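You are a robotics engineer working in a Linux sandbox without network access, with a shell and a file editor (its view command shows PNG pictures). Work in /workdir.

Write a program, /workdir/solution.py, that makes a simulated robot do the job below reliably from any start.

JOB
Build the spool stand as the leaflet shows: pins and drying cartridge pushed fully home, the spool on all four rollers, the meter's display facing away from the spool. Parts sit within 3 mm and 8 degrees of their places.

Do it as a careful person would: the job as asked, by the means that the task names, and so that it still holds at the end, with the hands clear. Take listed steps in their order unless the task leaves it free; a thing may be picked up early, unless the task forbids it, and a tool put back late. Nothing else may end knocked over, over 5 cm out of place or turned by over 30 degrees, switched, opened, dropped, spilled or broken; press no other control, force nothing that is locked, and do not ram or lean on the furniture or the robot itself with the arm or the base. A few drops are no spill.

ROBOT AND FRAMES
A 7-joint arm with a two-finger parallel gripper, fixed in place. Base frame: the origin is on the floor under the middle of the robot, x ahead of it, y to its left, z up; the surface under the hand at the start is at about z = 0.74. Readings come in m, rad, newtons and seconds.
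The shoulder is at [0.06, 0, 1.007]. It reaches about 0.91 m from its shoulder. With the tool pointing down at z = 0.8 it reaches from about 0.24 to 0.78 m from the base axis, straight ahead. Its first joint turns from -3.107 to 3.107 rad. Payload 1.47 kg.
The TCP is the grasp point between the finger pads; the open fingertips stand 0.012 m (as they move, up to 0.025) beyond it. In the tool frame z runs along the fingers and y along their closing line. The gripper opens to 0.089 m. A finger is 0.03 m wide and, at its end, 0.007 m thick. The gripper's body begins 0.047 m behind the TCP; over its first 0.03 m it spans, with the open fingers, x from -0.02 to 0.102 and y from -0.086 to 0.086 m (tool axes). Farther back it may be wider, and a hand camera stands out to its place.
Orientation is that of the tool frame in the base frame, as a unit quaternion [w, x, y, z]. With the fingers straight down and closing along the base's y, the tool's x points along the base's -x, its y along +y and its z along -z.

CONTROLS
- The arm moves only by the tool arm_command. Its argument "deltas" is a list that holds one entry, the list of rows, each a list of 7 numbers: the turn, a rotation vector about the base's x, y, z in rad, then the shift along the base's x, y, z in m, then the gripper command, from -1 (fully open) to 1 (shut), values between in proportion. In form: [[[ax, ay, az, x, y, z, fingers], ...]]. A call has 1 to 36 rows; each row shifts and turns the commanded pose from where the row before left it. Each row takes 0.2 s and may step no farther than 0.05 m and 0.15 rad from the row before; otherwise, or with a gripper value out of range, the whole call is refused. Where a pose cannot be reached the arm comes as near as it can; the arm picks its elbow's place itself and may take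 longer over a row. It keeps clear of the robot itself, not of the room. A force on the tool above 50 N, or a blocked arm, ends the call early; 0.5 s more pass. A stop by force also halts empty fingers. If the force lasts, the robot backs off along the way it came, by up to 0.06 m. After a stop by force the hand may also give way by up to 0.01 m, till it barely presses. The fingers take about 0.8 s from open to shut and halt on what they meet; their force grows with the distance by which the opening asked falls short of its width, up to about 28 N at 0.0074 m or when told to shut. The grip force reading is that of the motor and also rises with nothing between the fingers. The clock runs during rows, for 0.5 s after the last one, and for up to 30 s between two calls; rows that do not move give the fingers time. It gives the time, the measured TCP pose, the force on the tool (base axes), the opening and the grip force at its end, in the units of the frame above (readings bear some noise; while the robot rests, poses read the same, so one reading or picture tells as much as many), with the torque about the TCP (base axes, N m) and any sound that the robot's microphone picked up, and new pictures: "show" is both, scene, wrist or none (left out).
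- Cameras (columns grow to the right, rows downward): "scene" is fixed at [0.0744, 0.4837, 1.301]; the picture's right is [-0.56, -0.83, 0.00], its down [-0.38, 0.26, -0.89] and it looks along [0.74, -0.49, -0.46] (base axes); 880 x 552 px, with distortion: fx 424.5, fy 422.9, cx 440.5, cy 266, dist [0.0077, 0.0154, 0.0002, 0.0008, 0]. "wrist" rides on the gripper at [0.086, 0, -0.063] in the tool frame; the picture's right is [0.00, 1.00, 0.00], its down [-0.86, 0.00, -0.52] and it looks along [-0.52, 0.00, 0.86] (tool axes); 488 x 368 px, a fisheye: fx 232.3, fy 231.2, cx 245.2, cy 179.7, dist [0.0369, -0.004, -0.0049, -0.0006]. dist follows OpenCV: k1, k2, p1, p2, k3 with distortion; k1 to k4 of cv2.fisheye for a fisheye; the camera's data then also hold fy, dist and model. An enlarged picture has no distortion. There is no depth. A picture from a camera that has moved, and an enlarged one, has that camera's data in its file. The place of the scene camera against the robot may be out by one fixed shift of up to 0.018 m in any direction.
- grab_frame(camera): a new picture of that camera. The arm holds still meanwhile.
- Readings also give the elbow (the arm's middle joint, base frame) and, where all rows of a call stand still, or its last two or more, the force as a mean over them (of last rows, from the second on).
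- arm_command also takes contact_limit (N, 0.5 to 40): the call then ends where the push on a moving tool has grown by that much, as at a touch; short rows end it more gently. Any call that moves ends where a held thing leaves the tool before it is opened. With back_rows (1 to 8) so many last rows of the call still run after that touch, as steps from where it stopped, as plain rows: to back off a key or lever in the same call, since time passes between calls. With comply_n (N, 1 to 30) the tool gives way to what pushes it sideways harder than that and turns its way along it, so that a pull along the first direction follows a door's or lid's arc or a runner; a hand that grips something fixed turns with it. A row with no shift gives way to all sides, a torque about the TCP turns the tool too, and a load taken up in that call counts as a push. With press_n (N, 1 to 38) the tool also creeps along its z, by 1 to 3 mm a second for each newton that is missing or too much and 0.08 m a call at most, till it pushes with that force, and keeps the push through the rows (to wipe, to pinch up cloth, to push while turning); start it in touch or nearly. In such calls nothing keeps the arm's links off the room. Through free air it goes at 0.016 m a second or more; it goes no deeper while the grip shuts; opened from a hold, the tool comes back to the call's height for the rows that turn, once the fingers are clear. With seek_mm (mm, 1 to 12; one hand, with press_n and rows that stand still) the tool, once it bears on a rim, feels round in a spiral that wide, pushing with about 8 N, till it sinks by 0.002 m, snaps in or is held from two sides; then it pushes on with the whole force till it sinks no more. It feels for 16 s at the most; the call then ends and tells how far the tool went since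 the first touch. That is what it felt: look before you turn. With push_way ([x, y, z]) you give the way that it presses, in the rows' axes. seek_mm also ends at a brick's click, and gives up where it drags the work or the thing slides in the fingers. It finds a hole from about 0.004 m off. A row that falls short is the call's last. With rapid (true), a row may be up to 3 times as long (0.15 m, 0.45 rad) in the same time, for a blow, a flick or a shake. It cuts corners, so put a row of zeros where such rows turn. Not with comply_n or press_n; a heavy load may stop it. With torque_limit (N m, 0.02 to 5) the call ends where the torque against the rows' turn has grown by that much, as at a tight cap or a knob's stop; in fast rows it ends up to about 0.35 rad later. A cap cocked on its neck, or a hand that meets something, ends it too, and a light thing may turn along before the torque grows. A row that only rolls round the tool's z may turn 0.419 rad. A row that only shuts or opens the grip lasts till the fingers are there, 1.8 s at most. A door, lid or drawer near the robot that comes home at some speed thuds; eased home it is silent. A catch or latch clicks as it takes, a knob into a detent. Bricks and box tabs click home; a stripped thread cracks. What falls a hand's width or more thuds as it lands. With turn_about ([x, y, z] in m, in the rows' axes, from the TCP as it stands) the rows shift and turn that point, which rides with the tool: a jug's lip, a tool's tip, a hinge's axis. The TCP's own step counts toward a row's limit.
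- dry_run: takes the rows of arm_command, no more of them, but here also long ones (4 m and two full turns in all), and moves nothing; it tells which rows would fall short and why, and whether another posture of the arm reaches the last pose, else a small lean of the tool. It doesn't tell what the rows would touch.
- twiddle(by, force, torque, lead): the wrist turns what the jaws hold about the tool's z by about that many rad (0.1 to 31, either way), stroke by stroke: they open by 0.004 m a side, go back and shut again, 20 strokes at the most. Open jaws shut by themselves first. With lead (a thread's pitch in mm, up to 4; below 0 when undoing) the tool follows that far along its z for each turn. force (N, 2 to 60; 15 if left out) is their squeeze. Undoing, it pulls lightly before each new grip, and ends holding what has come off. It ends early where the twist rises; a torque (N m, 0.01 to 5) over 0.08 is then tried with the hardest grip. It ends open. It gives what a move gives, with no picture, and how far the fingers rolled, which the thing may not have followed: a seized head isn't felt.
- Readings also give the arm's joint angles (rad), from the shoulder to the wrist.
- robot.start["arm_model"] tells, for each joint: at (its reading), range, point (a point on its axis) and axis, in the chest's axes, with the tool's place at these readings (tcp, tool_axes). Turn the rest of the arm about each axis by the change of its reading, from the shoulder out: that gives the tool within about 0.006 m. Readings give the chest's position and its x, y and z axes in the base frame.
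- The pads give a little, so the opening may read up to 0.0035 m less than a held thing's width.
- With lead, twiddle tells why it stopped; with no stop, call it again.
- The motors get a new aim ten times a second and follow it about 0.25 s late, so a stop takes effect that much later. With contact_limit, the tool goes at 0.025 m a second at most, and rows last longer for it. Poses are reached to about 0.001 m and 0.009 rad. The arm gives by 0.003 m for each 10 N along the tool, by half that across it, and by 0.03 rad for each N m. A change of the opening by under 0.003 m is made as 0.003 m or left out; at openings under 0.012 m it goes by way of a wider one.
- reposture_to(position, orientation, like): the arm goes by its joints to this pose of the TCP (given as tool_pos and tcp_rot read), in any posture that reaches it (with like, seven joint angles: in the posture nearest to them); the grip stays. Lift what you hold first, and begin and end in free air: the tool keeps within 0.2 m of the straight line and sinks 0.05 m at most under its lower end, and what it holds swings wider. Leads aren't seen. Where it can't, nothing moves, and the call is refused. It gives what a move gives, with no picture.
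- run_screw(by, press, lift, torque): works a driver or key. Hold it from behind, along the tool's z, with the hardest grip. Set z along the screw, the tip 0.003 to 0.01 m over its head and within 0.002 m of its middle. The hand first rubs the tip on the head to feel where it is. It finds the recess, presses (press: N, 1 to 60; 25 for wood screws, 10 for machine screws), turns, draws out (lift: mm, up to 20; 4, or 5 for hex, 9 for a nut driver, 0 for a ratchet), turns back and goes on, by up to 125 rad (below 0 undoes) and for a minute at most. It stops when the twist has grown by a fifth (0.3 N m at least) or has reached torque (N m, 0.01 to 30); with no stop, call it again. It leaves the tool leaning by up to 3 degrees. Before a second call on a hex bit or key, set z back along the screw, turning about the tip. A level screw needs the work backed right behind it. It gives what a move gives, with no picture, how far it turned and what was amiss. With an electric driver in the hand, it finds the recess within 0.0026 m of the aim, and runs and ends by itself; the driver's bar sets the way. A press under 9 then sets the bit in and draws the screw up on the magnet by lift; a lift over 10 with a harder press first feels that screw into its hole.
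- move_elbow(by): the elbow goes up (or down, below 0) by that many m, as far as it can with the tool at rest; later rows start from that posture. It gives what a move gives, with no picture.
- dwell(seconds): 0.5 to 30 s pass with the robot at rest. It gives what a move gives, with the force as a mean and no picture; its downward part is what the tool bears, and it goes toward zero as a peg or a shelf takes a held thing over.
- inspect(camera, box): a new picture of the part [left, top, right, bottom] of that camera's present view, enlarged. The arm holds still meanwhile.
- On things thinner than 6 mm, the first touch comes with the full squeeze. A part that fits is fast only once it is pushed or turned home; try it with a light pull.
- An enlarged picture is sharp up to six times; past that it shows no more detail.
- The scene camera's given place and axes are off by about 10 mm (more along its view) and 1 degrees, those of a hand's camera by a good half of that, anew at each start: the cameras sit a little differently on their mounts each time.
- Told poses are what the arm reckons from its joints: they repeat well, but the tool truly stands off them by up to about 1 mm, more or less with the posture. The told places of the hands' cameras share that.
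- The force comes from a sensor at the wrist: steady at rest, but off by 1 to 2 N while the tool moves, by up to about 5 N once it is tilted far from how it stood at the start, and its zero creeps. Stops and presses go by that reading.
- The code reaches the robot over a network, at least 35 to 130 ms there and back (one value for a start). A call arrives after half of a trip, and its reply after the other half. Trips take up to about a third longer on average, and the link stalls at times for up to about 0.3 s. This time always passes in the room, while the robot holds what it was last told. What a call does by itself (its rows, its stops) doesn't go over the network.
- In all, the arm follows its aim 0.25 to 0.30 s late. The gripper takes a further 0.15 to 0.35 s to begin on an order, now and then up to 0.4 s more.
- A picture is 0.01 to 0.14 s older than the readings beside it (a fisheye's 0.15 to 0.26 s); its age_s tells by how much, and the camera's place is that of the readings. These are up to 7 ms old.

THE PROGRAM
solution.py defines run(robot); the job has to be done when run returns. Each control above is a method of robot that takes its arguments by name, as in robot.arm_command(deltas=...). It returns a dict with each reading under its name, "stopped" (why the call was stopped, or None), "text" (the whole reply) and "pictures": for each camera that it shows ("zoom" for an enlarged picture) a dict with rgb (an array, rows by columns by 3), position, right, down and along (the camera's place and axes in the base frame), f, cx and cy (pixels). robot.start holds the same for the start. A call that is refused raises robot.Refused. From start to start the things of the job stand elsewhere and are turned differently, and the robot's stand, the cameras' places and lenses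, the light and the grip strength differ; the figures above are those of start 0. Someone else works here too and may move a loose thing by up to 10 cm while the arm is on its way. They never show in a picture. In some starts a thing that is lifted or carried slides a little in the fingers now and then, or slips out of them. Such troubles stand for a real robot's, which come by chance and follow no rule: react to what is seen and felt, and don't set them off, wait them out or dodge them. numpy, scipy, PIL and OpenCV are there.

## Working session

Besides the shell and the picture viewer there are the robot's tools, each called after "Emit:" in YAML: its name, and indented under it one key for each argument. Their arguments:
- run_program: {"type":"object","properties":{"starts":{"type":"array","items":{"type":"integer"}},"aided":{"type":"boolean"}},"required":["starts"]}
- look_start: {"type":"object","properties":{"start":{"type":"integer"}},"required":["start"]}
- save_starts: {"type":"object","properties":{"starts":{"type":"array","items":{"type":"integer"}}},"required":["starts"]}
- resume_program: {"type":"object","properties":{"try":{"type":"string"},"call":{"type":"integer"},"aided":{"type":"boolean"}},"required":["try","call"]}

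Start 0 reads:
time: 0.0
tool_pos: [0.4843, -0.0059, 0.9937]
tcp_rot: [0.0, 0.001, 1.0, 0.0]
force: [0.0, 0.0, 0.0]
moment: [0.0, 0.0, 0.0]
opening: 0.0888
grip_force: 0.0
joint angles: [1.471, -0.679, -1.197, 2.101, -0.639, 1.372, -2.628]
elbow: [0.0921, -0.1731, 1.247]
chest position: [-0.0, 0.0, 1.007]
chest axes: [[1.0, -0.0004, 0.0], [0.0004, 1.0, 0.0], [0.0, 0.0, 1.0]]
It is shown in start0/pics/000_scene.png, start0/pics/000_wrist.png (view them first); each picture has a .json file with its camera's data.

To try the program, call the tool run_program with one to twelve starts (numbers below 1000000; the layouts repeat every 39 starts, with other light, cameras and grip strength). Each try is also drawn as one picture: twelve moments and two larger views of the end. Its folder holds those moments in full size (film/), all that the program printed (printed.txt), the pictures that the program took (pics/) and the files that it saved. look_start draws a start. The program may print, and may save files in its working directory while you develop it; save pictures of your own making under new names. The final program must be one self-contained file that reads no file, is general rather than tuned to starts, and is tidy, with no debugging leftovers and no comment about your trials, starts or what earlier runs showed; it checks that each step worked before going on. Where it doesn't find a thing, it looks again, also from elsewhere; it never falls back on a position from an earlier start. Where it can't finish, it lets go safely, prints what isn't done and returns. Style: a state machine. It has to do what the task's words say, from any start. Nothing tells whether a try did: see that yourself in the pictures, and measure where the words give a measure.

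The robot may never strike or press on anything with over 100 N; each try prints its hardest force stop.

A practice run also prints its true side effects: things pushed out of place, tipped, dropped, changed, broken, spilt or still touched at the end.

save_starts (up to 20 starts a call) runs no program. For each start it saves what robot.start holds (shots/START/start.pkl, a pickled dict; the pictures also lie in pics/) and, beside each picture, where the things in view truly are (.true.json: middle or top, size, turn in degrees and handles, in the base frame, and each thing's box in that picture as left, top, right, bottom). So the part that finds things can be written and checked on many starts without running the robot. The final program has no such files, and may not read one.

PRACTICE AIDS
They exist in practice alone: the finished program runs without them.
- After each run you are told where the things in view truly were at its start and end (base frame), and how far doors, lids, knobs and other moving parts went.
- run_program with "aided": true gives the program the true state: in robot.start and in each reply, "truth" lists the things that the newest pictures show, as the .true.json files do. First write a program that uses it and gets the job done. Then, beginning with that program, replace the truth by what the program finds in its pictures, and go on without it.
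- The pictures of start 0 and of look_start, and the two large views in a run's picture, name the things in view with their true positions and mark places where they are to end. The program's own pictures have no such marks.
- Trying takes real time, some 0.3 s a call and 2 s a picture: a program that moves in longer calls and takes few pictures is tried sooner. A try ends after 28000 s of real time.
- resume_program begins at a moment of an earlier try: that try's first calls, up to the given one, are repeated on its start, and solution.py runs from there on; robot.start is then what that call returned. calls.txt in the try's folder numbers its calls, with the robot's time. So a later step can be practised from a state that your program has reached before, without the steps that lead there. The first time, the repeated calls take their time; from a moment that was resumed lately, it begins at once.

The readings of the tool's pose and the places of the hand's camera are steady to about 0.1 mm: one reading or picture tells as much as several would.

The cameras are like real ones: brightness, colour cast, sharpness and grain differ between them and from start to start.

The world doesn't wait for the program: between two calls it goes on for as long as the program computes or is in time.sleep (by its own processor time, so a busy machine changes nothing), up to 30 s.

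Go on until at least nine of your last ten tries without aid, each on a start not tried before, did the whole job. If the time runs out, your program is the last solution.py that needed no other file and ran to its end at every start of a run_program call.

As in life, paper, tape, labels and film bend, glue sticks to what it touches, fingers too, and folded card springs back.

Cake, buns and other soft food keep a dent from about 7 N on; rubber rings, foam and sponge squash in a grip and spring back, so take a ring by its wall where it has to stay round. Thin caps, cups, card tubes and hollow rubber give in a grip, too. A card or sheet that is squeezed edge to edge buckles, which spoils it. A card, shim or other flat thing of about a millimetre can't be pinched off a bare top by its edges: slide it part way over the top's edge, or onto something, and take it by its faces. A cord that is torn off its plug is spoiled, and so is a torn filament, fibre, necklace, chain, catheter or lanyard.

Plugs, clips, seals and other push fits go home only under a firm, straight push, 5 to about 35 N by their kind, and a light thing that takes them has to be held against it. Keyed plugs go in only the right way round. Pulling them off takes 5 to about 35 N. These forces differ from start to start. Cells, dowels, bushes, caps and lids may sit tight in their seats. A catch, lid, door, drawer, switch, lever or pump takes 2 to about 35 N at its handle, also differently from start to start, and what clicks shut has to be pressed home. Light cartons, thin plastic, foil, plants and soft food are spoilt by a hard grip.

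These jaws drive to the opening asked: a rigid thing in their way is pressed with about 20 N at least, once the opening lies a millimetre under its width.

```bash
cd /workdir; ls -laR . | head -60; cat start0/pics/*.json; nproc; free -g; python3 -V
```

```text
.:
total 16
drwxr-xr-x  4 agent agent 4096 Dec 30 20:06 .
drwxr-xr-x 22 root  root  4096 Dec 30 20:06 ..
drwxr-xr-x  2 agent agent 4096 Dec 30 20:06 pics
drwxr-xr-x  3 agent agent 4096 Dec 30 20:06 start0

./pics:
total 8
drwxr-xr-x 2 agent agent 4096 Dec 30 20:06 .
drwxr-xr-x 4 agent agent 4096 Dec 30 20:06 ..

./start0:
total 12
drwxr-xr-x 3 agent agent 4096 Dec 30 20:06 .
drwxr-xr-x 4 agent agent 4096 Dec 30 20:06 ..
drwxr-xr-x 2 agent agent 4096 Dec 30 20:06 pics

./start0/pics:
total 832
drwxr-xr-x 2 agent agent   4096 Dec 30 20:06 .
drwxr-xr-x 3 agent agent   4096 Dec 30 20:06 ..
-rw-r--r-- 1 agent agent    275 Jan  1  1970 000_scene.json
-rw-r--r-- 1 agent agent 544812 Jan  1  1970 000_scene.png
-rw-r--r-- 1 agent agent    274 Jan  1  1970 000_wrist.json
-rw-r--r-- 1 agent agent 284807 Jan  1  1970 000_wrist.png
{"position": [0.0744, 0.4837, 1.301], "right": [-0.5576, -0.8301, 0.0], "down": [-0.3829, 0.2572, -0.8873], "along": [0.7365, -0.4948, -0.4613], "f": 424.5, "cx": 440.5, "cy": 266.0, "fy": 422.9, "dist": [0.0077, 0.0154, 0.0002, 0.0008, 0], "model": "radial", "age_s": 0.055}{"position": [0.3981, -0.0062, 1.0576], "right": [0.0015, 1.0, -0.0003], "down": [0.8555, -0.0012, 0.5178], "along": [0.5178, -0.001, -0.8555], "f": 232.3, "cx": 245.2, "cy": 179.7, "fy": 231.2, "dist": [0.0369, -0.004, -0.0049, -0.0006], "model": "fisheye", "age_s": 0.183}2
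               total        used        free      shared  buff/cache   available
Mem:               3           0           3           0           0           3
Swap:              0           0           0
Python 3.13.15
```

View /workdir/start0/pics/000_scene.png

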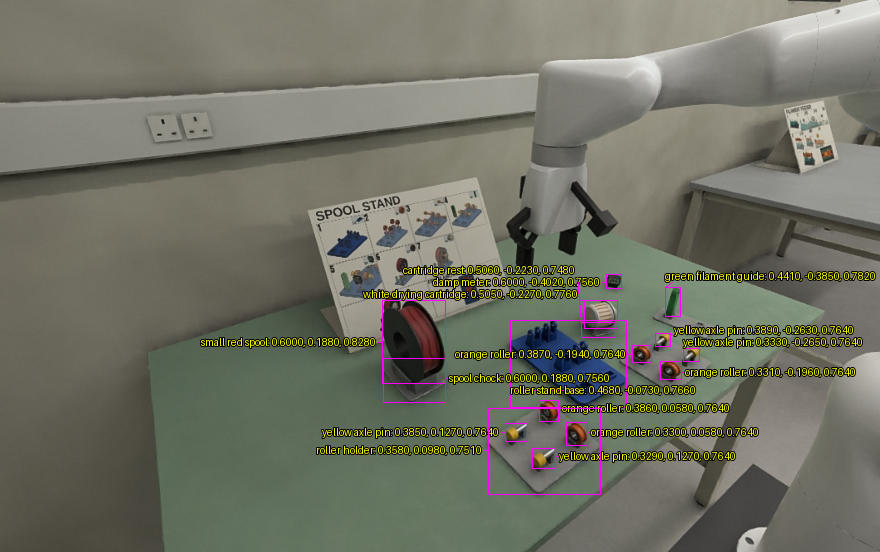

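View /workdir/start0/pics/000_wrist.png

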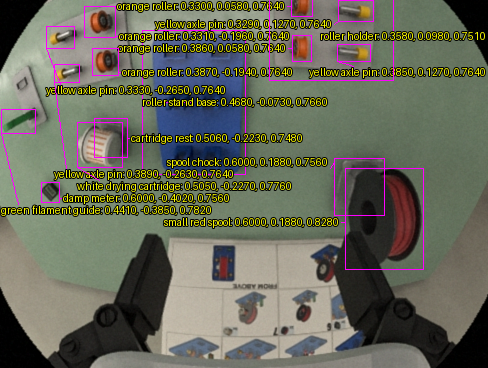

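Emit:
save_starts:
  starts: [0,1,2,3,4,5,6,7,8,9,10,11]

```text
shots/0: start.pkl, pics/000_scene.true.json, pics/000_wrist.true.json
shots/1: start.pkl, pics/000_scene.true.json, pics/000_wrist.true.json
shots/2: start.pkl, pics/000_scene.true.json, pics/000_wrist.true.json
shots/3: start.pkl, pics/000_scene.true.json, pics/000_wrist.true.json
shots/4: start.pkl, pics/000_scene.true.json, pics/000_wrist.true.json
shots/5: start.pkl, pics/000_scene.true.json, pics/000_wrist.true.json
shots/6: start.pkl, pics/000_scene.true.json, pics/000_wrist.true.json
shots/7: start.pkl, pics/000_scene.true.json, pics/000_wrist.true.json
shots/8: start.pkl, pics/000_scene.true.json, pics/000_wrist.true.json
shots/9: start.pkl, pics/000_scene.true.json, pics/000_wrist.true.json
shots/10: start.pkl, pics/000_scene.true.json, pics/000_wrist.true.json
shots/11: start.pkl, pics/000_scene.true.json, pics/000_wrist.true.json
```

Emit:
look_start:
  start: 1

```text
time: 0.0
tool_pos: [-0.0113, 0.3956, 1.0579]
tcp_rot: [0.0, -0.002, 1.0, 0.001]
force: [0.0, 0.0, 0.0]
moment: [0.0, 0.0, 0.0]
opening: 0.0888
grip_force: 0.0
joint angles: [1.733, -0.262, 0.014, 2.053, 0.003, 1.349, -1.398]
elbow: [0.0629, -0.025, 1.304]
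chest position: [0.0001, 0.0001, 1.007]
chest axes: [[1.0, 0.0002, 0.0], [-0.0002, 1.0, 0.0], [0.0, 0.0, 1.0]]
pictures: runs/002_start1/pics/000_scene.png, runs/002_start1/pics/000_wrist.png
```

```bash
cd /workdir; ls -R shots/0 runs; python3 -c "
import json
d=json.load(open('shots/0/pics/000_scene.true.json'))
print(type(d))
for x in (d if isinstance(d,list) else d.items()): print(x)
import pickle
s=pickle.load(open('shots/0/start.pkl','rb'))
for k,v in s.items():
    if k=='pictures':
        for c,p in v.items(): print(c,{a:(b if a!='rgb' else b.shape) for a,b in p.items()})
    else: print(k,v)
"
```

```text
runs:
002_start1

runs/002_start1:
pics

runs/002_start1/pics:
000_scene.json
000_scene.png
000_wrist.json
000_wrist.png

shots/0:
pics
start.pkl

shots/0/pics:
000_scene.json
000_scene.png
000_scene.true.json
000_wrist.json
000_wrist.png
000_wrist.true.json
<class 'dict'>
('time_s', 0.0)
('things', [{'name': 'roller stand base', 'centre': [0.468, -0.073, 0.766], 'size': [0.12, 0.2, 0.052], 'yaw': -93.0, 'tilt': 0, 'foot_top_z': [0.74, 0.792], 'box': [510, 320, 626, 407]}, {'name': 'orange roller', 'centre': [0.33, 0.058, 0.764], 'size': [0.03, 0.03, 0.012], 'yaw': 1.0, 'tilt': 90, 'foot_top_z': [0.749, 0.779], 'box': [566, 422, 587, 445]}, {'name': 'yellow axle pin', 'centre': [0.329, 0.127, 0.764], 'size': [0.016, 0.016, 0.038], 'yaw': 91.0, 'tilt': 90, 'foot_top_z': [0.756, 0.772], 'box': [532, 448, 555, 468]}, {'name': 'orange roller', 'centre': [0.386, 0.058, 0.764], 'size': [0.03, 0.03, 0.012], 'yaw': 1.0, 'tilt': 90, 'foot_top_z': [0.749, 0.779], 'box': [539, 400, 558, 421]}, {'name': 'yellow axle pin', 'centre': [0.385, 0.127, 0.764], 'size': [0.016, 0.016, 0.038], 'yaw': 91.0, 'tilt': 90, 'foot_top_z': [0.756, 0.772], 'box': [505, 423, 527, 441]}, {'name':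 'orange roller', 'centre': [0.331, -0.196, 0.764], 'size': [0.03, 0.03, 0.012], 'yaw': 2.0, 'tilt': 90, 'foot_top_z': [0.749, 0.779], 'box': [660, 361, 681, 379]}, {'name': 'yellow axle pin', 'centre': [0.333, -0.265, 0.764], 'size': [0.016, 0.016, 0.038], 'yaw': 92.0, 'tilt': 90, 'foot_top_z': [0.756, 0.772], 'box': [683, 348, 699, 361]}, {'name': 'orange roller', 'centre': [0.387, -0.194, 0.764], 'size': [0.03, 0.03, 0.012], 'yaw': 2.0, 'tilt': 90, 'foot_top_z': [0.749, 0.779], 'box': [632, 345, 651, 362]}, {'name': 'yellow axle pin', 'centre': [0.389, -0.263, 0.764], 'size': [0.016, 0.016, 0.038], 'yaw': 92.0, 'tilt': 90, 'foot_top_z': [0.756, 0.772], 'box': [655, 333, 670, 346]}, {'name': 'small red spool', 'centre': [0.6, 0.188, 0.828], 'size': [0.14, 0.14, 0.044], 'yaw': -91.0, 'tilt': 90, 'foot_top_z': [0.758, 0.898], 'box': [382, 300, 445, 383]}, {'name': 'white drying cartridge', 'centre': [0.505, -0.227, 0.776], 'size': [0.058, 0.058, 0.059], 'yaw': 73.0, 'tilt': 90, 'foot_top_z': [0.747, 0.805], 'box': [584, 300, 617, 328]}, {'name': 'green filament guide', 'centre': [0.441, -0.385, 0.782], 'size': [0.022, 0.012, 0.074], 'yaw': -79.0, 'tilt': 0, 'foot_top_z': [0.745, 0.818], 'box': [665, 287, 680, 316]}, {'name': 'damp meter', 'centre': [0.6, -0.402, 0.756], 'size': [0.032, 0.014, 0.032], 'yaw': -148.0, 'tilt': 0, 'foot_top_z': [0.74, 0.772], 'box': [606, 274, 621, 288]}, {'name': 'roller holder', 'centre': [0.358, 0.098, 0.751], 'size': [0.14, 0.11, 0.022], 'yaw': -89.0, 'tilt': 0, 'foot_top_z': [0.74, 0.762], 'box': [488, 408, 600, 494]}, {'name': 'cartridge rest', 'centre': [0.506, -0.223, 0.748], 'size': [0.054, 0.052, 0.016], 'yaw': -107.0, 'tilt': 0, 'foot_top_z': [0.74, 0.756], 'box': [581, 322, 615, 337]}, {'name': 'spool chock', 'centre': [0.6, 0.188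, 0.756], 'size': [0.08, 0.1, 0.031], 'yaw': -88.0, 'tilt': 0, 'foot_top_z': [0.74, 0.771], 'box': [383, 358, 445, 402]}])
stopped None
text time: 0.0
tool_pos: [0.4843, -0.0059, 0.9937]
tcp_rot: [0.0, 0.001, 1.0, 0.0]
force: [0.0, 0.0, 0.0]
moment: [0.0, 0.0, 0.0]
opening: 0.0888
grip_force: 0.0
joint angles: [1.471, -0.679, -1.197, 2.101, -0.639, 1.372, -2.628]
elbow: [0.0921, -0.1731, 1.247]
chest position: [-0.0, 0.0, 1.007]
chest axes: [[1.0, -0.0004, 0.0], [0.0004, 1.0, 0.0], [0.0, 0.0, 1.0]]
time 0.0
tool_pos [0.4843, -0.0059, 0.9937]
tcp_rot [0.0, 0.001, 1.0, 0.0]
force [0.0, 0.0, 0.0]
moment [0.0, 0.0, 0.0]
opening 0.0888
grip_force 0.0
joint angles [1.471, -0.679, -1.197, 2.101, -0.639, 1.372, -2.628]
elbow [0.0921, -0.1731, 1.247]
chest position [-0.0, 0.0, 1.007]
chest axes [[1.0, -0.0004, 0.0], [0.0004, 1.0, 0.0], [0.0, 0.0, 1.0]]
scene {'position': array([0.0744, 0.4837, 1.301 ]), 'right': array([-0.5576, -0.8301,  0.    ]), 'down': array([-0.3829,  0.2572, -0.8873]), 'along': array([ 0.7365, -0.4948, -0.4613]), 'f': 424.5, 'cx': 440.5, 'cy': 266.0, 'fy': 422.9, 'dist': array([0.0077, 0.0154, 0.0002, 0.0008, 0.    ]), 'model': 'radial', 'age_s': 0.055, 'rgb': (552, 880, 3)}
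wrist {'position': array([ 0.3981, -0.0062,  1.0576]), 'right': array([ 1.5e-03,  1.0e+00, -3.0e-04]), 'down': array([ 0.8555, -0.0012,  0.5178]), 'along': array([ 0.5178, -0.001 , -0.8555]), 'f': 232.3, 'cx': 245.2, 'cy': 179.7, 'fy': 231.2, 'dist': array([ 0.0369, -0.004 , -0.0049, -0.0006]), 'model': 'fisheye', 'age_s': 0.183, 'rgb': (368, 488, 3)}
arm_model {'at': [1.47131, -0.67893, -1.19782, 2.10207, -0.63914, 1.37183, -2.62829], 'range': [[-3.05433, 3.05433], [-2.02458, 2.05949], [-3.05433, 3.05433], [-0.05236, 3.15905], [-3.05433, 3.05433], [-1.65806, 3.10669], [-3.05433, 3.05433]], 'point': [[0.06, 0.0, 0.0], [0.06, 0.0, 0.0], [0.0417, -0.1831, 0.228], [0.0919, -0.1731, 0.2401], [0.418, -0.043, 0.2336], [0.418, -0.043, 0.2336], [0.4843, -0.0058, 0.1366]], 'axis': [[0.0, 0.0, 1.0], [-0.9951, 0.0993, 0.0], [-0.0623, -0.6248, 0.7783], [-0.2906, 0.7574, 0.5847], [0.8548, 0.4801, -0.197], [-0.4897, 0.8719, -0.0002], [0.0006, 0.0002, -1.0]], 'slides': [False, False, False, False, False, False, False], 'tcp': [0.4844, -0.0057, -0.0132], 'tool_axes': [[-1.0, 0.0015, -0.0006], [0.0015, 1.0, 0.0002], [0.0006, 0.0002, -1.0]]}
```

View /workdir/runs/002_start1/pics/000_scene.png

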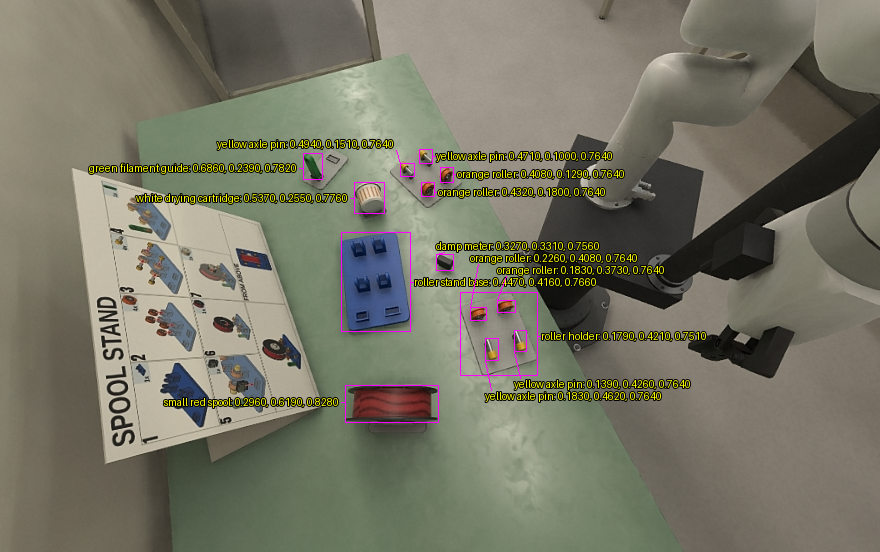

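View /workdir/runs/002_start1/pics/000_wrist.png

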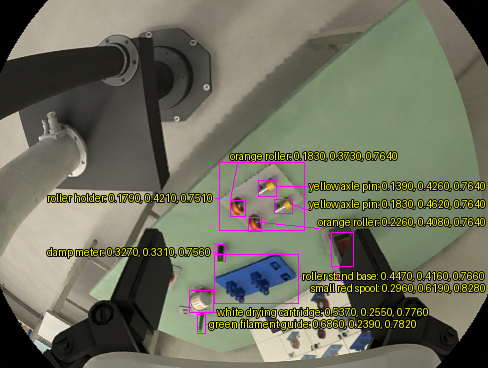

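Emit:
save_starts:
  starts: [12,13,14,15,16,17,18,19,20,21,22,23,24,25,26,27,28,29,30,31]

```text
shots/12: start.pkl, pics/000_scene.true.json, pics/000_wrist.true.json
shots/13: start.pkl, pics/000_scene.true.json, pics/000_wrist.true.json
shots/14: start.pkl, pics/000_scene.true.json, pics/000_wrist.true.json
shots/15: start.pkl, pics/000_scene.true.json, pics/000_wrist.true.json
shots/16: start.pkl, pics/000_scene.true.json, pics/000_wrist.true.json
shots/17: start.pkl, pics/000_scene.true.json, pics/000_wrist.true.json
shots/18: start.pkl, pics/000_scene.true.json, pics/000_wrist.true.json
shots/19: start.pkl, pics/000_scene.true.json, pics/000_wrist.true.json
shots/20: start.pkl, pics/000_scene.true.json, pics/000_wrist.true.json
shots/21: start.pkl, pics/000_scene.true.json, pics/000_wrist.true.json
shots/22: start.pkl, pics/000_scene.true.json, pics/000_wrist.true.json
shots/23: start.pkl, pics/000_scene.true.json, pics/000_wrist.true.json
shots/24: start.pkl, pics/000_scene.true.json, pics/000_wrist.true.json
shots/25: start.pkl, pics/000_scene.true.json, pics/000_wrist.true.json
shots/26: start.pkl, pics/000_scene.true.json, pics/000_wrist.true.json
shots/27: start.pkl, pics/000_scene.true.json, pics/000_wrist.true.json
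shots/28: start.pkl, pics/000_scene.true.json, pics/000_wrist.true.json
shots/29: start.pkl, pics/000_scene.true.json, pics/000_wrist.true.json
shots/30: start.pkl, pics/000_scene.true.json, pics/000_wrist.true.json
shots/31: start.pkl, pics/000_scene.true.json, pics/000_wrist.true.json
```

Emit:
save_starts:
  starts: [32,33,34,35,36,37,38,39,40,78]

```text
shots/32: start.pkl, pics/000_scene.true.json, pics/000_wrist.true.json
shots/33: start.pkl, pics/000_scene.true.json, pics/000_wrist.true.json
shots/34: start.pkl, pics/000_scene.true.json, pics/000_wrist.true.json
shots/35: start.pkl, pics/000_scene.true.json, pics/000_wrist.true.json
shots/36: start.pkl, pics/000_scene.true.json, pics/000_wrist.true.json
shots/37: start.pkl, pics/000_scene.true.json, pics/000_wrist.true.json
shots/38: start.pkl, pics/000_scene.true.json, pics/000_wrist.true.json
shots/39: start.pkl, pics/000_scene.true.json, pics/000_wrist.true.json
shots/40: start.pkl, pics/000_scene.true.json, pics/000_wrist.true.json
shots/78: start.pkl, pics/000_scene.true.json, pics/000_wrist.true.json
```

```bash
cd /workdir; mkdir -p dev; cat > dev/sheet.py <<'E'
import pickle, numpy as np, cv2, sys
from PIL import Image
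ids=list(range(39))
for k in range(0,39,12):
    ims=[]
    for i in ids[k:k+12]:
        s=pickle.load(open(f'shots/{i}/start.pkl','rb'))
        im=cv2.resize(s['pictures']['scene']['rgb'],(586,368),interpolation=cv2.INTER_AREA).copy()
        cv2.putText(im,str(i),(5,25),0,0.9,(255,255,0),2)
        ims.append(im)
    while len(ims)%3: ims.append(ims[0]*0)
    Image.fromarray(np.vstack([np.hstack(ims[j:j+3]) for j in range(0,len(ims),3)])).save(f'dev/sheet{k//12}.png')
E
python3 dev/sheet.py
python3 - <<'E'
import json,pickle,numpy as np
for i in list(range(41))+[78]:
    s=pickle.load(open(f'/workdir/shots/{i}/start.pkl','rb'))
    T={}
    for c in ['scene','wrist']:
        for t in json.load(open(f'/workdir/shots/{i}/pics/000_{c}.true.json'))['things']:
            T[(t['name'],tuple(t['centre']))]=t
    print(i,'tool',s['tool_pos'],s['tcp_rot'],'cam',s['pictures']['scene']['position'],s['pictures']['scene']['rgb'].shape,s['pictures']['wrist']['rgb'].shape, 'chest',s['chest position'])
    print('    ',' | '.join(f"{t['name'].split()[-1]} {t['centre'][0]:.2f},{t['centre'][1]:.2f},{t['centre'][2]:.3f} {t['yaw']:.0f}" for t in T.values() if 'roller'!=t['name'].split()[-1] and 'pin' not in t['name']), sum('orange' in t['name'] for t in T.values()), sum('pin' in t['name'] for t in T.values()))
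E
```

```text
0 tool [0.4843, -0.0059, 0.9937] [0.0, 0.001, 1.0, 0.0] cam [0.0744 0.4837 1.301 ] (552, 880, 3) (368, 488, 3) chest [-0.0, 0.0, 1.007]
     base 0.47,-0.07,0.766 -93 | spool 0.60,0.19,0.828 -91 | cartridge 0.51,-0.23,0.776 73 | guide 0.44,-0.39,0.782 -79 | meter 0.60,-0.40,0.756 -148 | holder 0.36,0.10,0.751 -89 | rest 0.51,-0.22,0.748 -107 | chock 0.60,0.19,0.756 -88 4 4
1 tool [-0.0113, 0.3956, 1.0579] [0.0, -0.002, 1.0, 0.001] cam [0.2253 0.6373 1.4461] (552, 880, 3) (368, 488, 3) chest [0.0001, 0.0001, 1.007]
     base 0.45,0.42,0.766 -146 | spool 0.30,0.62,0.828 -69 | cartridge 0.54,0.26,0.776 134 | guide 0.69,0.24,0.782 -7 | meter 0.33,0.33,0.756 -4 | holder 0.18,0.42,0.751 -51 4 4
2 tool [0.2661, 0.3067, 1.0227] [0.0, 0.0, 1.0, 0.0] cam [0.3989 0.4966 1.4433] (552, 880, 3) (368, 488, 3) chest [-0.0, 0.0001, 1.0067]
     base 0.32,0.49,0.766 -44 | spool 0.24,0.66,0.828 -47 | cartridge 0.55,0.37,0.776 137 | guide 0.66,0.29,0.782 -78 | meter 0.25,0.28,0.756 33 | holder 0.42,0.22,0.751 -47 | holder 0.07,0.52,0.751 -47 | rest 0.55,0.38,0.748 -43 4 4
3 tool [0.4514, -0.1031, 1.0299] [0.0, 0.0, 1.0, 0.0] cam [0.2335 0.4766 1.297 ] (552, 880, 3) (368, 488, 3) chest [-0.0002, -0.0, 1.0071]
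     base 0.54,0.03,0.766 -102 | spool 0.58,0.26,0.828 -93 | cartridge 0.49,-0.22,0.776 64 | guide 0.46,-0.37,0.782 -98 | meter 0.58,-0.45,0.756 62 | rest 0.50,-0.22,0.748 -116 | holder 0.37,-0.20,0.751 -75 | holder 0.43,-0.37,0.746 -98 4 4
4 tool [0.4422, 0.081, 1.0559] [0.0, 0.0, 1.0, 0.0] cam [0.4075 0.4921 1.445 ] (552, 880, 3) (368, 488, 3) chest [0.0001, 0.0001, 1.0068]
     base 0.46,0.51,0.766 -159 | spool 0.32,0.63,0.828 -54 | cartridge 0.67,0.38,0.776 105 | guide 0.67,0.17,0.782 -22 | meter 0.29,0.34,0.756 -134 | holder 0.51,0.25,0.751 -33 | holder 0.66,0.14,0.746 -22 4 4
5 tool [0.3719, 0.0955, 1.0571] [0.0, 0.0, 1.0, 0.0] cam [0.223  0.4873 1.4458] (552, 880, 3) (368, 488, 3) chest [-0.0001, -0.0001, 1.0071]
     base 0.47,0.45,0.766 47 | spool 0.33,0.58,0.828 -21 | cartridge 0.65,0.32,0.776 170 | guide 0.59,0.02,0.782 -58 | meter 0.71,0.16,0.756 35 | holder 0.49,0.17,0.751 -68 | holder 0.56,0.00,0.746 -58 | holder 0.28,0.37,0.751 -20 4 4
6 tool [0.4555, 0.0638, 0.9909] [0.0, -0.001, 1.0, 0.0] cam [0.3954 0.6344 1.4475] (552, 880, 3) (368, 488, 3) chest [0.0, 0.0, 1.0069]
     base 0.39,0.35,0.766 98 | spool 0.31,0.59,0.828 -24 | cartridge 0.60,0.29,0.776 117 | guide 0.70,0.07,0.782 -32 | meter 0.63,0.16,0.756 21 | holder 0.47,0.12,0.751 -47 | holder 0.68,0.04,0.746 -32 | rest 0.59,0.29,0.748 -63 4 4
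7 tool [0.2251, 0.4226, 1.0462] [0.0, 0.0, 1.0, 0.0] cam [0.4094 0.6418 1.4456] (552, 880, 3) (368, 488, 3) chest [0.0, 0.0002, 1.007]
     base 0.31,0.45,0.766 -39 | spool 0.27,0.69,0.828 -45 | cartridge 0.59,0.41,0.776 142 | guide 0.62,0.31,0.782 -27 | meter 0.51,0.49,0.756 -135 | holder 0.09,0.52,0.751 -45 | holder 0.44,0.30,0.751 -41 | chock 0.27,0.69,0.756 -42 4 4
8 tool [0.025, 0.4255, 1.0258] [0.0, 0.0, 1.0, -0.001] cam [0.2299 0.6366 1.4476] (552, 880, 3) (368, 488, 3) chest [-0.0001, -0.0001, 1.0069]
     base 0.41,0.39,0.766 -35 | spool 0.34,0.65,0.828 -15 | cartridge 0.60,0.44,0.776 153 | guide 0.77,0.28,0.782 -33 | meter 0.59,0.17,0.756 96 | holder 0.23,0.47,0.751 -40 4 4
9 tool [0.4394, 0.3036, 1.0403] [0.0, 0.0, 1.0, 0.0] cam [0.0681 0.4982 1.2886] (552, 880, 3) (368, 488, 3) chest [-0.0, -0.0001, 1.007]
     base 0.31,0.40,0.766 28 | spool 0.26,0.63,0.828 -55 | cartridge 0.60,0.42,0.776 175 | guide 0.60,0.14,0.782 -21 | meter 0.54,0.27,0.756 -123 | holder 0.42,0.20,0.751 -43 | rest 0.59,0.42,0.748 -5 | holder 0.59,0.12,0.746 -21 4 4
10 tool [0.4587, 0.064, 1.0014] [0.0, 0.001, 1.0, -0.001] cam [0.3943 0.6364 1.4466] (552, 880, 3) (368, 488, 3) chest [-0.0001, -0.0, 1.007]
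     base 0.42,0.45,0.766 -72 | spool 0.33,0.64,0.828 -41 | cartridge 0.59,0.35,0.776 171 | guide 0.72,0.15,0.782 -74 | meter 0.64,0.21,0.756 93 | holder 0.46,0.19,0.751 -27 | holder 0.69,0.14,0.746 -74 | rest 0.59,0.35,0.748 -9 4 4
11 tool [0.048, 0.421, 1.0201] [-0.001, -0.001, 1.0, 0.0] cam [0.0545 0.6463 1.4436] (552, 880, 3) (368, 488, 3) chest [0.0002, -0.0002, 1.0071]
     base 0.35,0.36,0.766 1 | spool 0.42,0.57,0.828 -52 | cartridge 0.60,0.32,0.776 159 | guide 0.74,0.18,0.782 -53 | meter 0.61,0.12,0.756 -59 | holder 0.16,0.51,0.751 -72 4 4
12 tool [0.4602, 0.0458, 0.9945] [0.0, 0.001, 1.0, 0.0] cam [0.2424 0.4935 1.2927] (552, 880, 3) (368, 488, 3) chest [0.0, 0.0, 1.007]
     base 0.43,-0.01,0.766 122 | spool 0.56,0.19,0.828 -114 | cartridge 0.60,-0.10,0.776 74 | guide 0.48,-0.35,0.782 -76 | meter 0.55,-0.31,0.756 132 | chock 0.56,0.19,0.756 -111 | rest 0.60,-0.10,0.748 -106 | holder 0.38,0.25,0.751 -119 4 4
13 tool [0.3811, 0.1968, 1.0685] [0.0, 0.0, 1.0, 0.0] cam [0.2189 0.633  1.4479] (552, 880, 3) (368, 488, 3) chest [-0.0, -0.0, 1.0069]
     base 0.51,0.40,0.766 -54 | spool 0.41,0.54,0.828 -85 | cartridge 0.69,0.31,0.776 124 | guide 0.77,0.15,0.782 -21 | meter 0.69,0.01,0.756 134 | holder 0.50,0.14,0.751 -39 | holder 0.26,0.45,0.751 -46 4 4
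14 tool [0.392, 0.3624, 1.0917] [0.0, 0.001, 1.0, -0.001] cam [0.0712 0.6494 1.2908] (552, 880, 3) (368, 488, 3) chest [0.0001, -0.0, 1.0069]
     base 0.39,0.56,0.766 140 | spool 0.23,0.77,0.828 -51 | cartridge 0.57,0.52,0.776 138 | guide 0.63,0.37,0.782 -27 | meter 0.52,0.36,0.756 45 | holder 0.41,0.33,0.751 -40 | holder 0.62,0.34,0.746 -27 | rest 0.57,0.52,0.748 -42 4 4
15 tool [0.4622, 0.2675, 1.0177] [0.0, 0.0, 1.0, 0.0] cam [0.2166 0.638  1.4456] (552, 880, 3) (368, 488, 3) chest [-0.0001, 0.0, 1.007]
     base 0.33,0.47,0.766 176 | spool 0.20,0.68,0.828 -38 | cartridge 0.55,0.37,0.776 122 | guide 0.67,0.27,0.782 -47 | meter 0.48,0.11,0.756 -25 | holder 0.43,0.28,0.751 -44 | rest 0.54,0.38,0.748 -58 | holder 0.64,0.25,0.746 -47 4 4
16 tool [0.4601, 0.2665, 1.077] [0.0, 0.0, 1.0, 0.0] cam [ 0.3954 -0.6261  1.4537] (552, 880, 3) (368, 488, 3) chest [-0.0001, 0.0001, 1.007]
     base 0.34,0.40,0.766 -31 | spool 0.38,0.63,0.828 -45 | cartridge 0.58,0.46,0.776 128 | guide 0.72,0.31,0.782 -22 | meter 0.56,0.12,0.756 -169 | holder 0.49,0.25,0.751 -68 | rest 0.57,0.47,0.748 -52 | holder 0.71,0.28,0.746 -22 4 4
17 tool [0.2393, 0.4697, 0.9934] [0.0, 0.0, 1.0, 0.0] cam [0.396  0.6392 1.2852] (552, 880, 3) (368, 488, 3) chest [0.0002, -0.0001, 1.0068]
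     base 0.40,0.48,0.766 -64 | spool 0.35,0.72,0.828 -34 | cartridge 0.59,0.42,0.776 124 | guide 0.66,0.25,0.782 -57 | meter 0.66,0.35,0.756 56 | holder 0.14,0.61,0.751 -51 | chock 0.35,0.72,0.756 -31 | holder 0.48,0.31,0.751 -39 4 4
18 tool [0.4115, 0.3406, 1.0855] [-0.001, 0.0, 1.0, 0.001] cam [ 0.4074 -0.6244  1.4566] (552, 880, 3) (368, 488, 3) chest [-0.0001, -0.0, 1.0069]
     base 0.30,0.48,0.766 135 | spool 0.23,0.70,0.828 -49 | cartridge 0.50,0.43,0.776 130 | guide 0.55,0.20,0.782 -70 | meter 0.23,0.26,0.756 110 | holder 0.39,0.31,0.751 -48 | rest 0.50,0.43,0.748 -50 | holder 0.52,0.19,0.746 -70 4 4
19 tool [0.2991, 0.3066, 1.0589] [0.0, 0.0, 1.0, 0.0] cam [0.2307 0.499  1.4449] (552, 880, 3) (368, 488, 3) chest [0.0, 0.0, 1.0069]
     base 0.50,0.42,0.766 -82 | spool 0.39,0.62,0.828 -32 | cartridge 0.62,0.29,0.776 129 | guide 0.75,0.13,0.782 -49 | meter 0.76,0.30,0.756 -36 | holder 0.28,0.49,0.751 -37 | holder 0.55,0.15,0.751 -38 | rest 0.61,0.30,0.748 -51 4 4
20 tool [0.4294, -0.1729, 1.0747] [0.0, 0.001, 1.0, -0.001] cam [ 0.0562 -0.6227  1.2986] (552, 880, 3) (368, 488, 3) chest [-0.0001, -0.0, 1.007]
     base 0.54,0.08,0.766 -53 | spool 0.60,0.27,0.828 -73 | cartridge 0.57,-0.12,0.776 86 | guide 0.56,-0.30,0.782 -119 | meter 0.32,-0.23,0.756 20 | holder 0.40,-0.12,0.751 -86 | rest 0.57,-0.12,0.748 -94 | holder 0.53,-0.28,0.746 -119 4 4
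21 tool [0.3525, 0.153, 1.067] [0.0, 0.0, 1.0, 0.0] cam [ 0.2251 -0.6192  1.3052] (552, 880, 3) (368, 488, 3) chest [0.0, -0.0, 1.0069]
     base 0.37,0.46,0.766 -50 | spool 0.33,0.64,0.828 -18 | cartridge 0.57,0.36,0.776 103 | guide 0.66,0.22,0.782 -54 | meter 0.54,0.09,0.756 11 | holder 0.42,0.22,0.751 -57 | holder 0.64,0.20,0.746 -54 | rest 0.57,0.36,0.748 -77 4 4
22 tool [0.329, 0.3416, 0.9971] [0.0, 0.0, 1.0, 0.0] cam [ 0.2314 -0.4703  1.4671] (552, 880, 3) (368, 488, 3) chest [-0.0001, 0.0001, 1.0072]
     base 0.44,0.51,0.766 79 | spool 0.33,0.73,0.828 -25 | cartridge 0.60,0.33,0.776 131 | guide 0.71,0.30,0.782 -10 | meter 0.67,0.30,0.756 -80 | holder 0.51,0.25,0.751 -47 | rest 0.60,0.33,0.748 -49 | holder 0.17,0.56,0.751 -55 4 4
23 tool [0.4556, 0.0826, 1.0935] [0.001, 0.001, 1.0, 0.0] cam [ 0.2312 -0.4762  1.4561] (552, 880, 3) (368, 488, 3) chest [-0.0002, 0.0, 1.007]
     base 0.40,0.09,0.766 67 | spool 0.59,0.29,0.828 -104 | cartridge 0.56,-0.13,0.776 107 | guide 0.62,-0.23,0.782 -57 | meter 0.40,-0.24,0.756 24 | holder 0.39,-0.12,0.751 -66 | holder 0.39,0.29,0.751 -99 | rest 0.56,-0.13,0.748 -73 4 4
24 tool [0.4124, -0.2107, 1.0497] [0.001, 0.0, 1.0, 0.0] cam [0.4063 0.481  1.4499] (552, 880, 3) (368, 488, 3) chest [0.0, 0.0002, 1.0071]
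     base 0.51,0.12,0.766 49 | spool 0.59,0.31,0.828 -87 | cartridge 0.59,-0.05,0.776 56 | guide 0.65,-0.22,0.782 -96 | meter 0.31,-0.09,0.756 23 | holder 0.44,-0.10,0.751 -80 | holder 0.62,-0.22,0.746 -96 | rest 0.59,-0.05,0.748 -124 4 4
25 tool [0.3828, 0.2599, 1.0576] [0.0, 0.0, 1.0, 0.0] cam [0.2391 0.6436 1.4499] (552, 880, 3) (368, 488, 3) chest [0.0, -0.0001, 1.0069]
     base 0.36,0.36,0.766 136 | spool 0.35,0.61,0.828 -73 | cartridge 0.49,0.31,0.776 172 | guide 0.75,0.20,0.782 -50 | meter 0.42,0.26,0.756 -32 | rest 0.48,0.31,0.748 -8 | holder 0.57,0.20,0.751 -43 | holder 0.22,0.53,0.751 -45 4 4
26 tool [0.2843, 0.3253, 1.001] [0.0, 0.0, 1.0, 0.0] cam [ 0.2134 -0.6183  1.3095] (552, 880, 3) (368, 488, 3) chest [0.0001, 0.0, 1.007]
     base 0.34,0.33,0.766 105 | spool 0.33,0.55,0.828 -47 | cartridge 0.58,0.30,0.776 137 | guide 0.65,0.13,0.782 -9 | meter 0.38,0.11,0.756 53 | holder 0.15,0.45,0.751 -47 | chock 0.33,0.55,0.756 -45 | holder 0.50,0.20,0.751 -42 4 4
27 tool [0.2515, 0.3644, 1.0958] [0.0, 0.0, 1.0, 0.0] cam [ 0.2068 -0.6202  1.4706] (552, 880, 3) (368, 488, 3) chest [0.0, 0.0, 1.0068]
     base 0.42,0.47,0.766 -107 | spool 0.32,0.64,0.828 -51 | cartridge 0.61,0.34,0.776 104 | guide 0.65,0.18,0.782 -57 | meter 0.36,0.31,0.756 41 | holder 0.15,0.56,0.751 -74 | holder 0.48,0.23,0.751 -41 | chock 0.32,0.64,0.756 -49 4 4
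28 tool [0.1571, 0.3447, 1.0275] [0.0, 0.0, 1.0, -0.001] cam [ 0.4203 -0.624   1.3128] (552, 880, 3) (368, 488, 3) chest [0.0001, -0.0, 1.007]
     base 0.41,0.57,0.766 -145 | spool 0.24,0.71,0.828 -68 | cartridge 0.51,0.42,0.776 113 | guide 0.48,0.25,0.782 -64 | meter 0.36,0.24,0.756 38 | holder 0.34,0.38,0.751 -71 | holder 0.15,0.55,0.751 -65 | holder 0.45,0.24,0.746 -64 4 4
29 tool [0.3025, 0.4038, 1.076] [0.0, -0.001, 1.0, 0.0] cam [0.4038 0.6342 1.2874] (552, 880, 3) (368, 488, 3) chest [-0.0, -0.0001, 1.0069]
     base 0.23,0.39,0.766 -120 | spool 0.30,0.70,0.828 -64 | cartridge 0.55,0.36,0.776 126 | guide 0.55,0.20,0.782 -10 | meter 0.41,0.55,0.756 17 | holder 0.41,0.27,0.751 -45 | rest 0.55,0.36,0.748 -54 | holder 0.10,0.56,0.751 -62 4 4
30 tool [0.1461, 0.4926, 1.0006] [0.0, 0.0, 1.0, 0.0] cam [0.2184 0.6411 1.2843] (552, 880, 3) (368, 488, 3) chest [-0.0, -0.0001, 1.0071]
     base 0.33,0.38,0.766 -147 | spool 0.31,0.66,0.828 -49 | cartridge 0.58,0.43,0.776 136 | guide 0.65,0.20,0.782 -45 | meter 0.64,0.33,0.756 9 | holder 0.18,0.53,0.751 -56 | chock 0.31,0.66,0.756 -46 4 4
31 tool [0.4531, 0.0949, 1.0658] [0.0, 0.001, 1.0, 0.0] cam [ 0.0681 -0.632   1.2951] (552, 880, 3) (368, 488, 3) chest [0.0002, 0.0001, 1.0069]
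     base 0.44,-0.04,0.766 -36 | spool 0.56,0.20,0.828 -84 | cartridge 0.59,-0.29,0.776 55 | guide 0.53,-0.44,0.782 -73 | meter 0.53,-0.32,0.756 95 | chock 0.56,0.20,0.756 -82 | holder 0.38,0.21,0.751 -65 4 4
32 tool [0.3925, 0.3625, 1.0433] [0.0, -0.001, 1.0, 0.0] cam [0.0606 0.6436 1.4455] (552, 880, 3) (368, 488, 3) chest [-0.0, -0.0001, 1.0071]
     base 0.34,0.51,0.766 -53 | spool 0.31,0.77,0.828 -46 | cartridge 0.61,0.47,0.776 111 | guide 0.56,0.22,0.782 -17 | meter 0.26,0.40,0.756 -22 | holder 0.48,0.34,0.751 -74 | holder 0.55,0.19,0.746 -17 | rest 0.60,0.47,0.748 -69 4 4
33 tool [0.4532, 0.0946, 1.0069] [0.0, 0.0, 1.0, 0.0] cam [0.3858 0.6352 1.2903] (552, 880, 3) (368, 488, 3) chest [-0.0001, 0.0001, 1.007]
     base 0.50,0.51,0.766 -160 | spool 0.34,0.69,0.828 -31 | cartridge 0.70,0.41,0.776 155 | guide 0.69,0.15,0.782 -45 | meter 0.41,0.33,0.756 -61 | holder 0.58,0.26,0.751 -55 | holder 0.67,0.13,0.746 -45 4 4
34 tool [0.3796, 0.3319, 1.0637] [0.001, -0.001, 1.0, -0.001] cam [ 0.2155 -0.4741  1.4561] (552, 880, 3) (368, 488, 3) chest [-0.0, -0.0001, 1.0071]
     base 0.32,0.33,0.766 116 | spool 0.29,0.57,0.828 -29 | cartridge 0.56,0.43,0.776 124 | guide 0.57,0.05,0.782 -50 | meter 0.57,0.30,0.756 20 | holder 0.49,0.18,0.751 -17 | rest 0.55,0.43,0.748 -56 | chock 0.29,0.57,0.756 -27 4 4
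35 tool [0.3995, -0.3547, 1.0571] [0.0, 0.0, 1.0, -0.001] cam [0.0557 0.6237 1.457 ] (552, 880, 3) (368, 488, 3) chest [0.0, 0.0, 1.007]
     base 0.41,-0.07,0.766 -21 | spool 0.59,0.07,0.828 -96 | cartridge 0.64,-0.23,0.776 129 | guide 0.49,-0.40,0.782 -88 | meter 0.64,-0.37,0.756 -67 | holder 0.46,-0.40,0.746 -88 | holder 0.43,-0.27,0.751 -88 | rest 0.64,-0.23,0.748 -51 4 4
36 tool [0.4677, 0.2568, 0.9889] [0.0, 0.001, 1.0, 0.0] cam [ 0.2325 -0.6194  1.3133] (552, 880, 3) (368, 488, 3) chest [-0.0, 0.0001, 1.0068]
     base 0.53,0.39,0.766 139 | spool 0.51,0.60,0.828 -80 | cartridge 0.72,0.42,0.776 146 | guide 0.71,0.13,0.782 -22 | meter 0.64,0.13,0.756 -55 | holder 0.58,0.20,0.751 -43 | holder 0.70,0.10,0.746 -22 | rest 0.72,0.42,0.748 -34 4 4
37 tool [0.0907, 0.4151, 1.0765] [0.0, 0.0, 1.0, 0.001] cam [0.2173 0.6273 1.2923] (552, 880, 3) (368, 488, 3) chest [-0.0001, -0.0001, 1.0072]
     base 0.53,0.48,0.766 -51 | spool 0.39,0.63,0.828 -46 | cartridge 0.60,0.35,0.776 160 | guide 0.68,0.18,0.782 -25 | meter 0.81,0.23,0.756 -75 | holder 0.25,0.51,0.751 -30 4 4
38 tool [0.2933, 0.3801, 1.0749] [0.0, -0.001, 1.0, 0.0] cam [0.3962 0.6365 1.4463] (552, 880, 3) (368, 488, 3) chest [0.0001, -0.0002, 1.007]
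     base 0.31,0.39,0.766 161 | spool 0.25,0.60,0.828 -47 | cartridge 0.48,0.35,0.776 100 | guide 0.59,0.16,0.782 -34 | meter 0.59,0.42,0.756 69 | rest 0.48,0.35,0.748 -80 | holder 0.12,0.49,0.751 -35 | chock 0.25,0.60,0.756 -44 4 4
39 tool [0.3696, 0.2011, 1.0791] [0.0, 0.0, 1.0, 0.0] cam [0.0531 0.6227 1.2977] (552, 880, 3) (368, 488, 3) chest [0.0003, -0.0001, 1.0068]
     base 0.47,-0.07,0.766 -93 | spool 0.60,0.19,0.828 -91 | cartridge 0.51,-0.23,0.776 73 | guide 0.44,-0.39,0.782 -79 | meter 0.60,-0.40,0.756 -148 | holder 0.36,0.10,0.751 -89 | chock 0.60,0.19,0.756 -88 4 4
40 tool [0.1269, 0.3658, 0.9898] [0.0, 0.0, 1.0, 0.0] cam [0.3996 0.6361 1.4462] (552, 880, 3) (368, 488, 3) chest [-0.0, -0.0002, 1.007]
     base 0.45,0.42,0.766 -146 | spool 0.30,0.62,0.828 -69 | cartridge 0.54,0.26,0.776 134 | guide 0.69,0.24,0.782 -7 | meter 0.33,0.33,0.756 -4 | holder 0.18,0.42,0.751 -51 | chock 0.30,0.62,0.756 -66 4 4
78 tool [0.4086, -0.3439, 1.0326] [0.0, 0.0, 1.0, 0.001] cam [0.2162 0.6194 1.3043] (552, 880, 3) (368, 488, 3) chest [-0.0001, 0.0002, 1.007]
     base 0.47,-0.07,0.766 -93 | spool 0.60,0.19,0.828 -91 | cartridge 0.51,-0.23,0.776 73 | guide 0.44,-0.39,0.782 -79 | meter 0.60,-0.40,0.756 -148 | holder 0.41,-0.39,0.746 -79 | holder 0.36,-0.23,0.751 -88 | rest 0.51,-0.22,0.748 -107 4 4
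```

View /workdir/dev/sheet0.png

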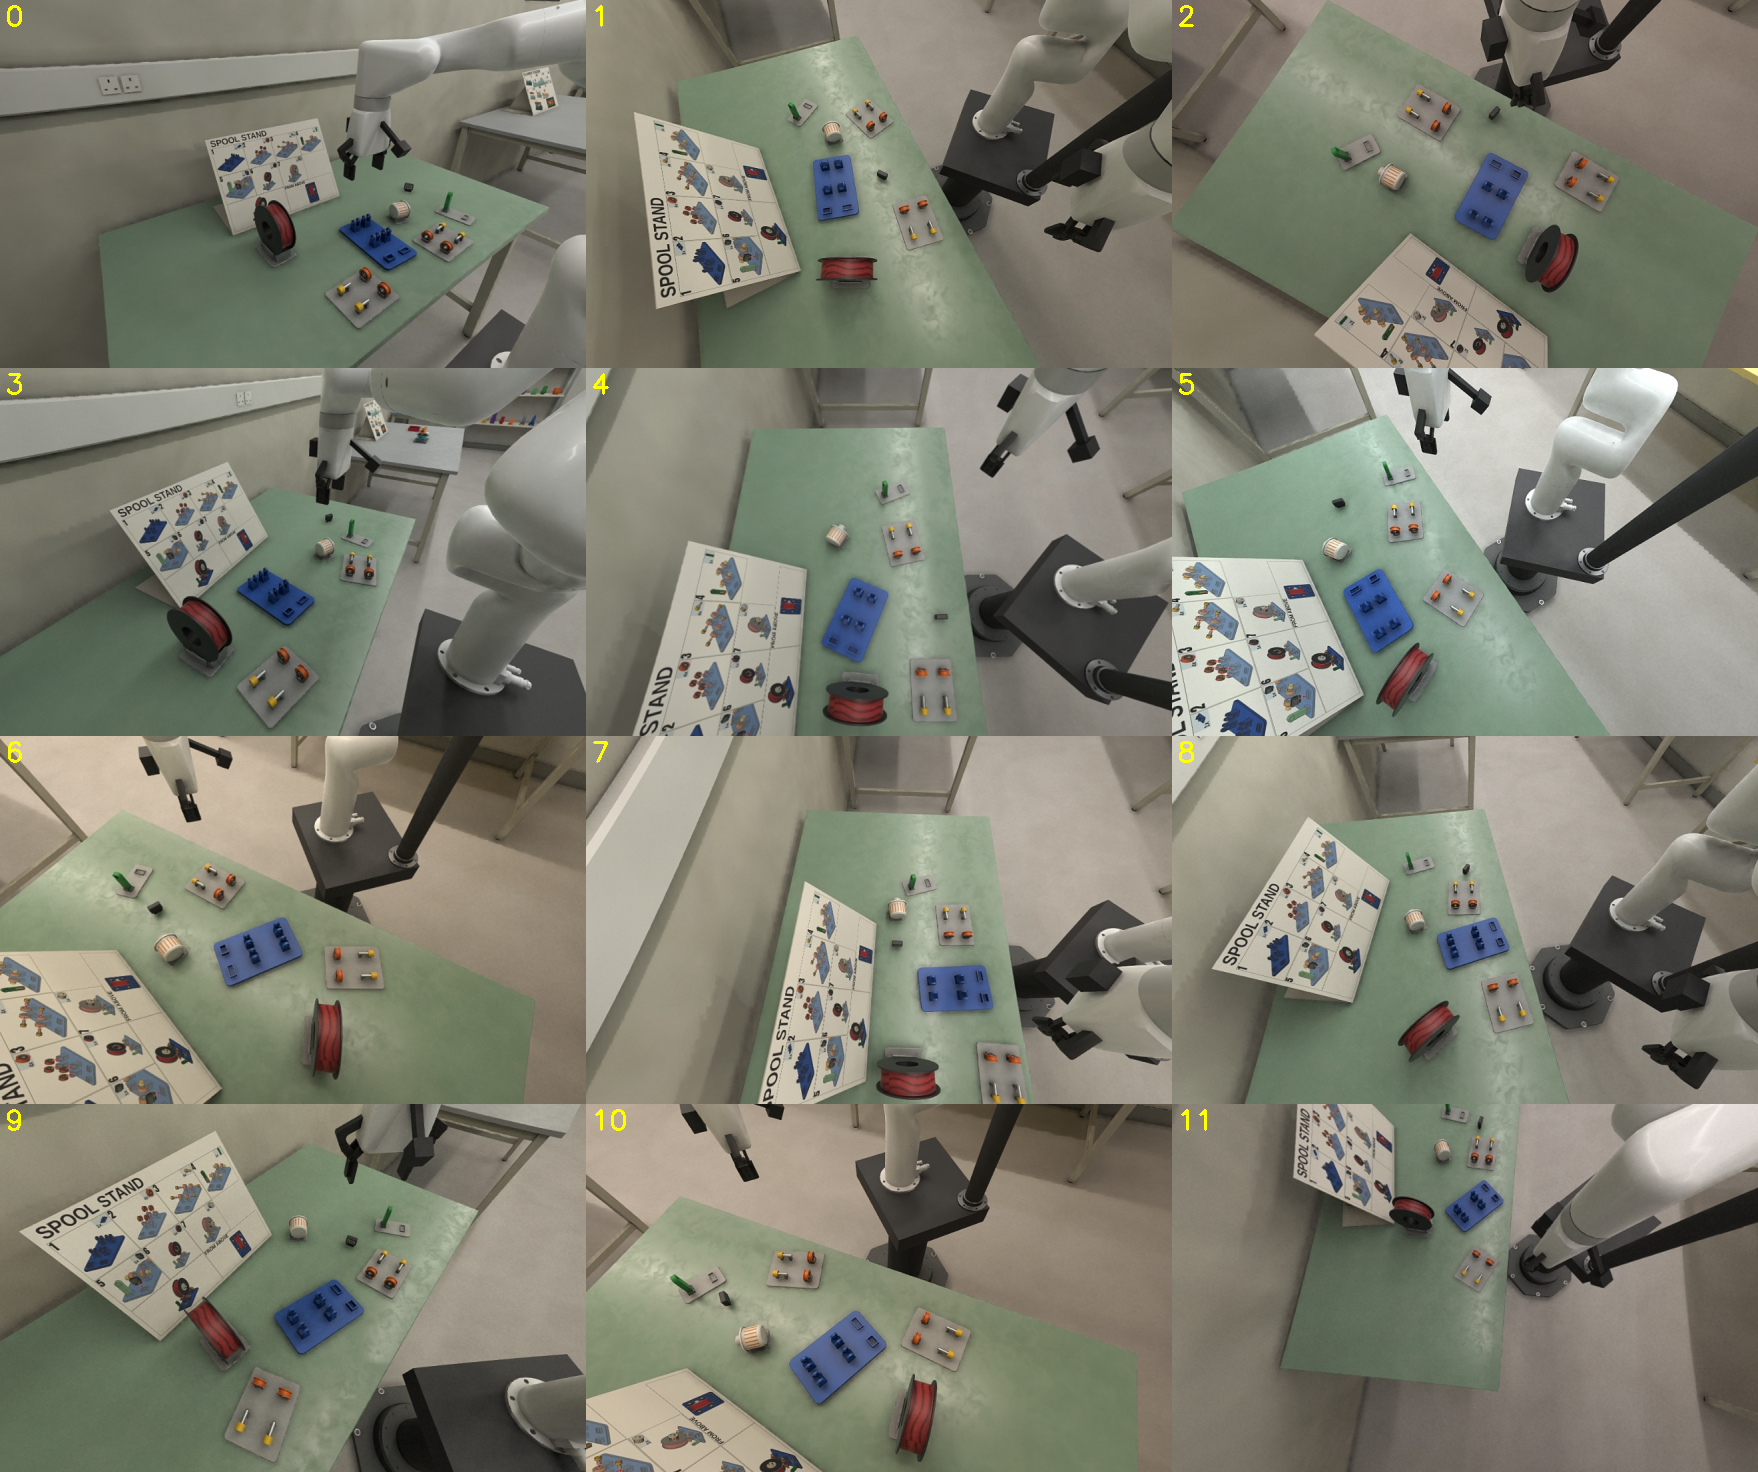

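```bash
cd /workdir; cat > solution.py <<'E'
def run(robot):
    boxes=[[20,30,420,360],[100,110,230,220],[180,80,310,190],[230,40,400,170],[150,190,290,320],[220,140,380,290],[400,260,560,390],[320,380,460,550],[410,140,640,300],[260,270,390,400]]
    for b in boxes:
        r=robot.inspect(camera='scene',box=b)
        p=r['pictures']['zoom']
        print(b,p['rgb'].shape,{k:v for k,v in p.items() if k!='rgb'})
    print(r['text'])
E
```

```text
(no output)
```

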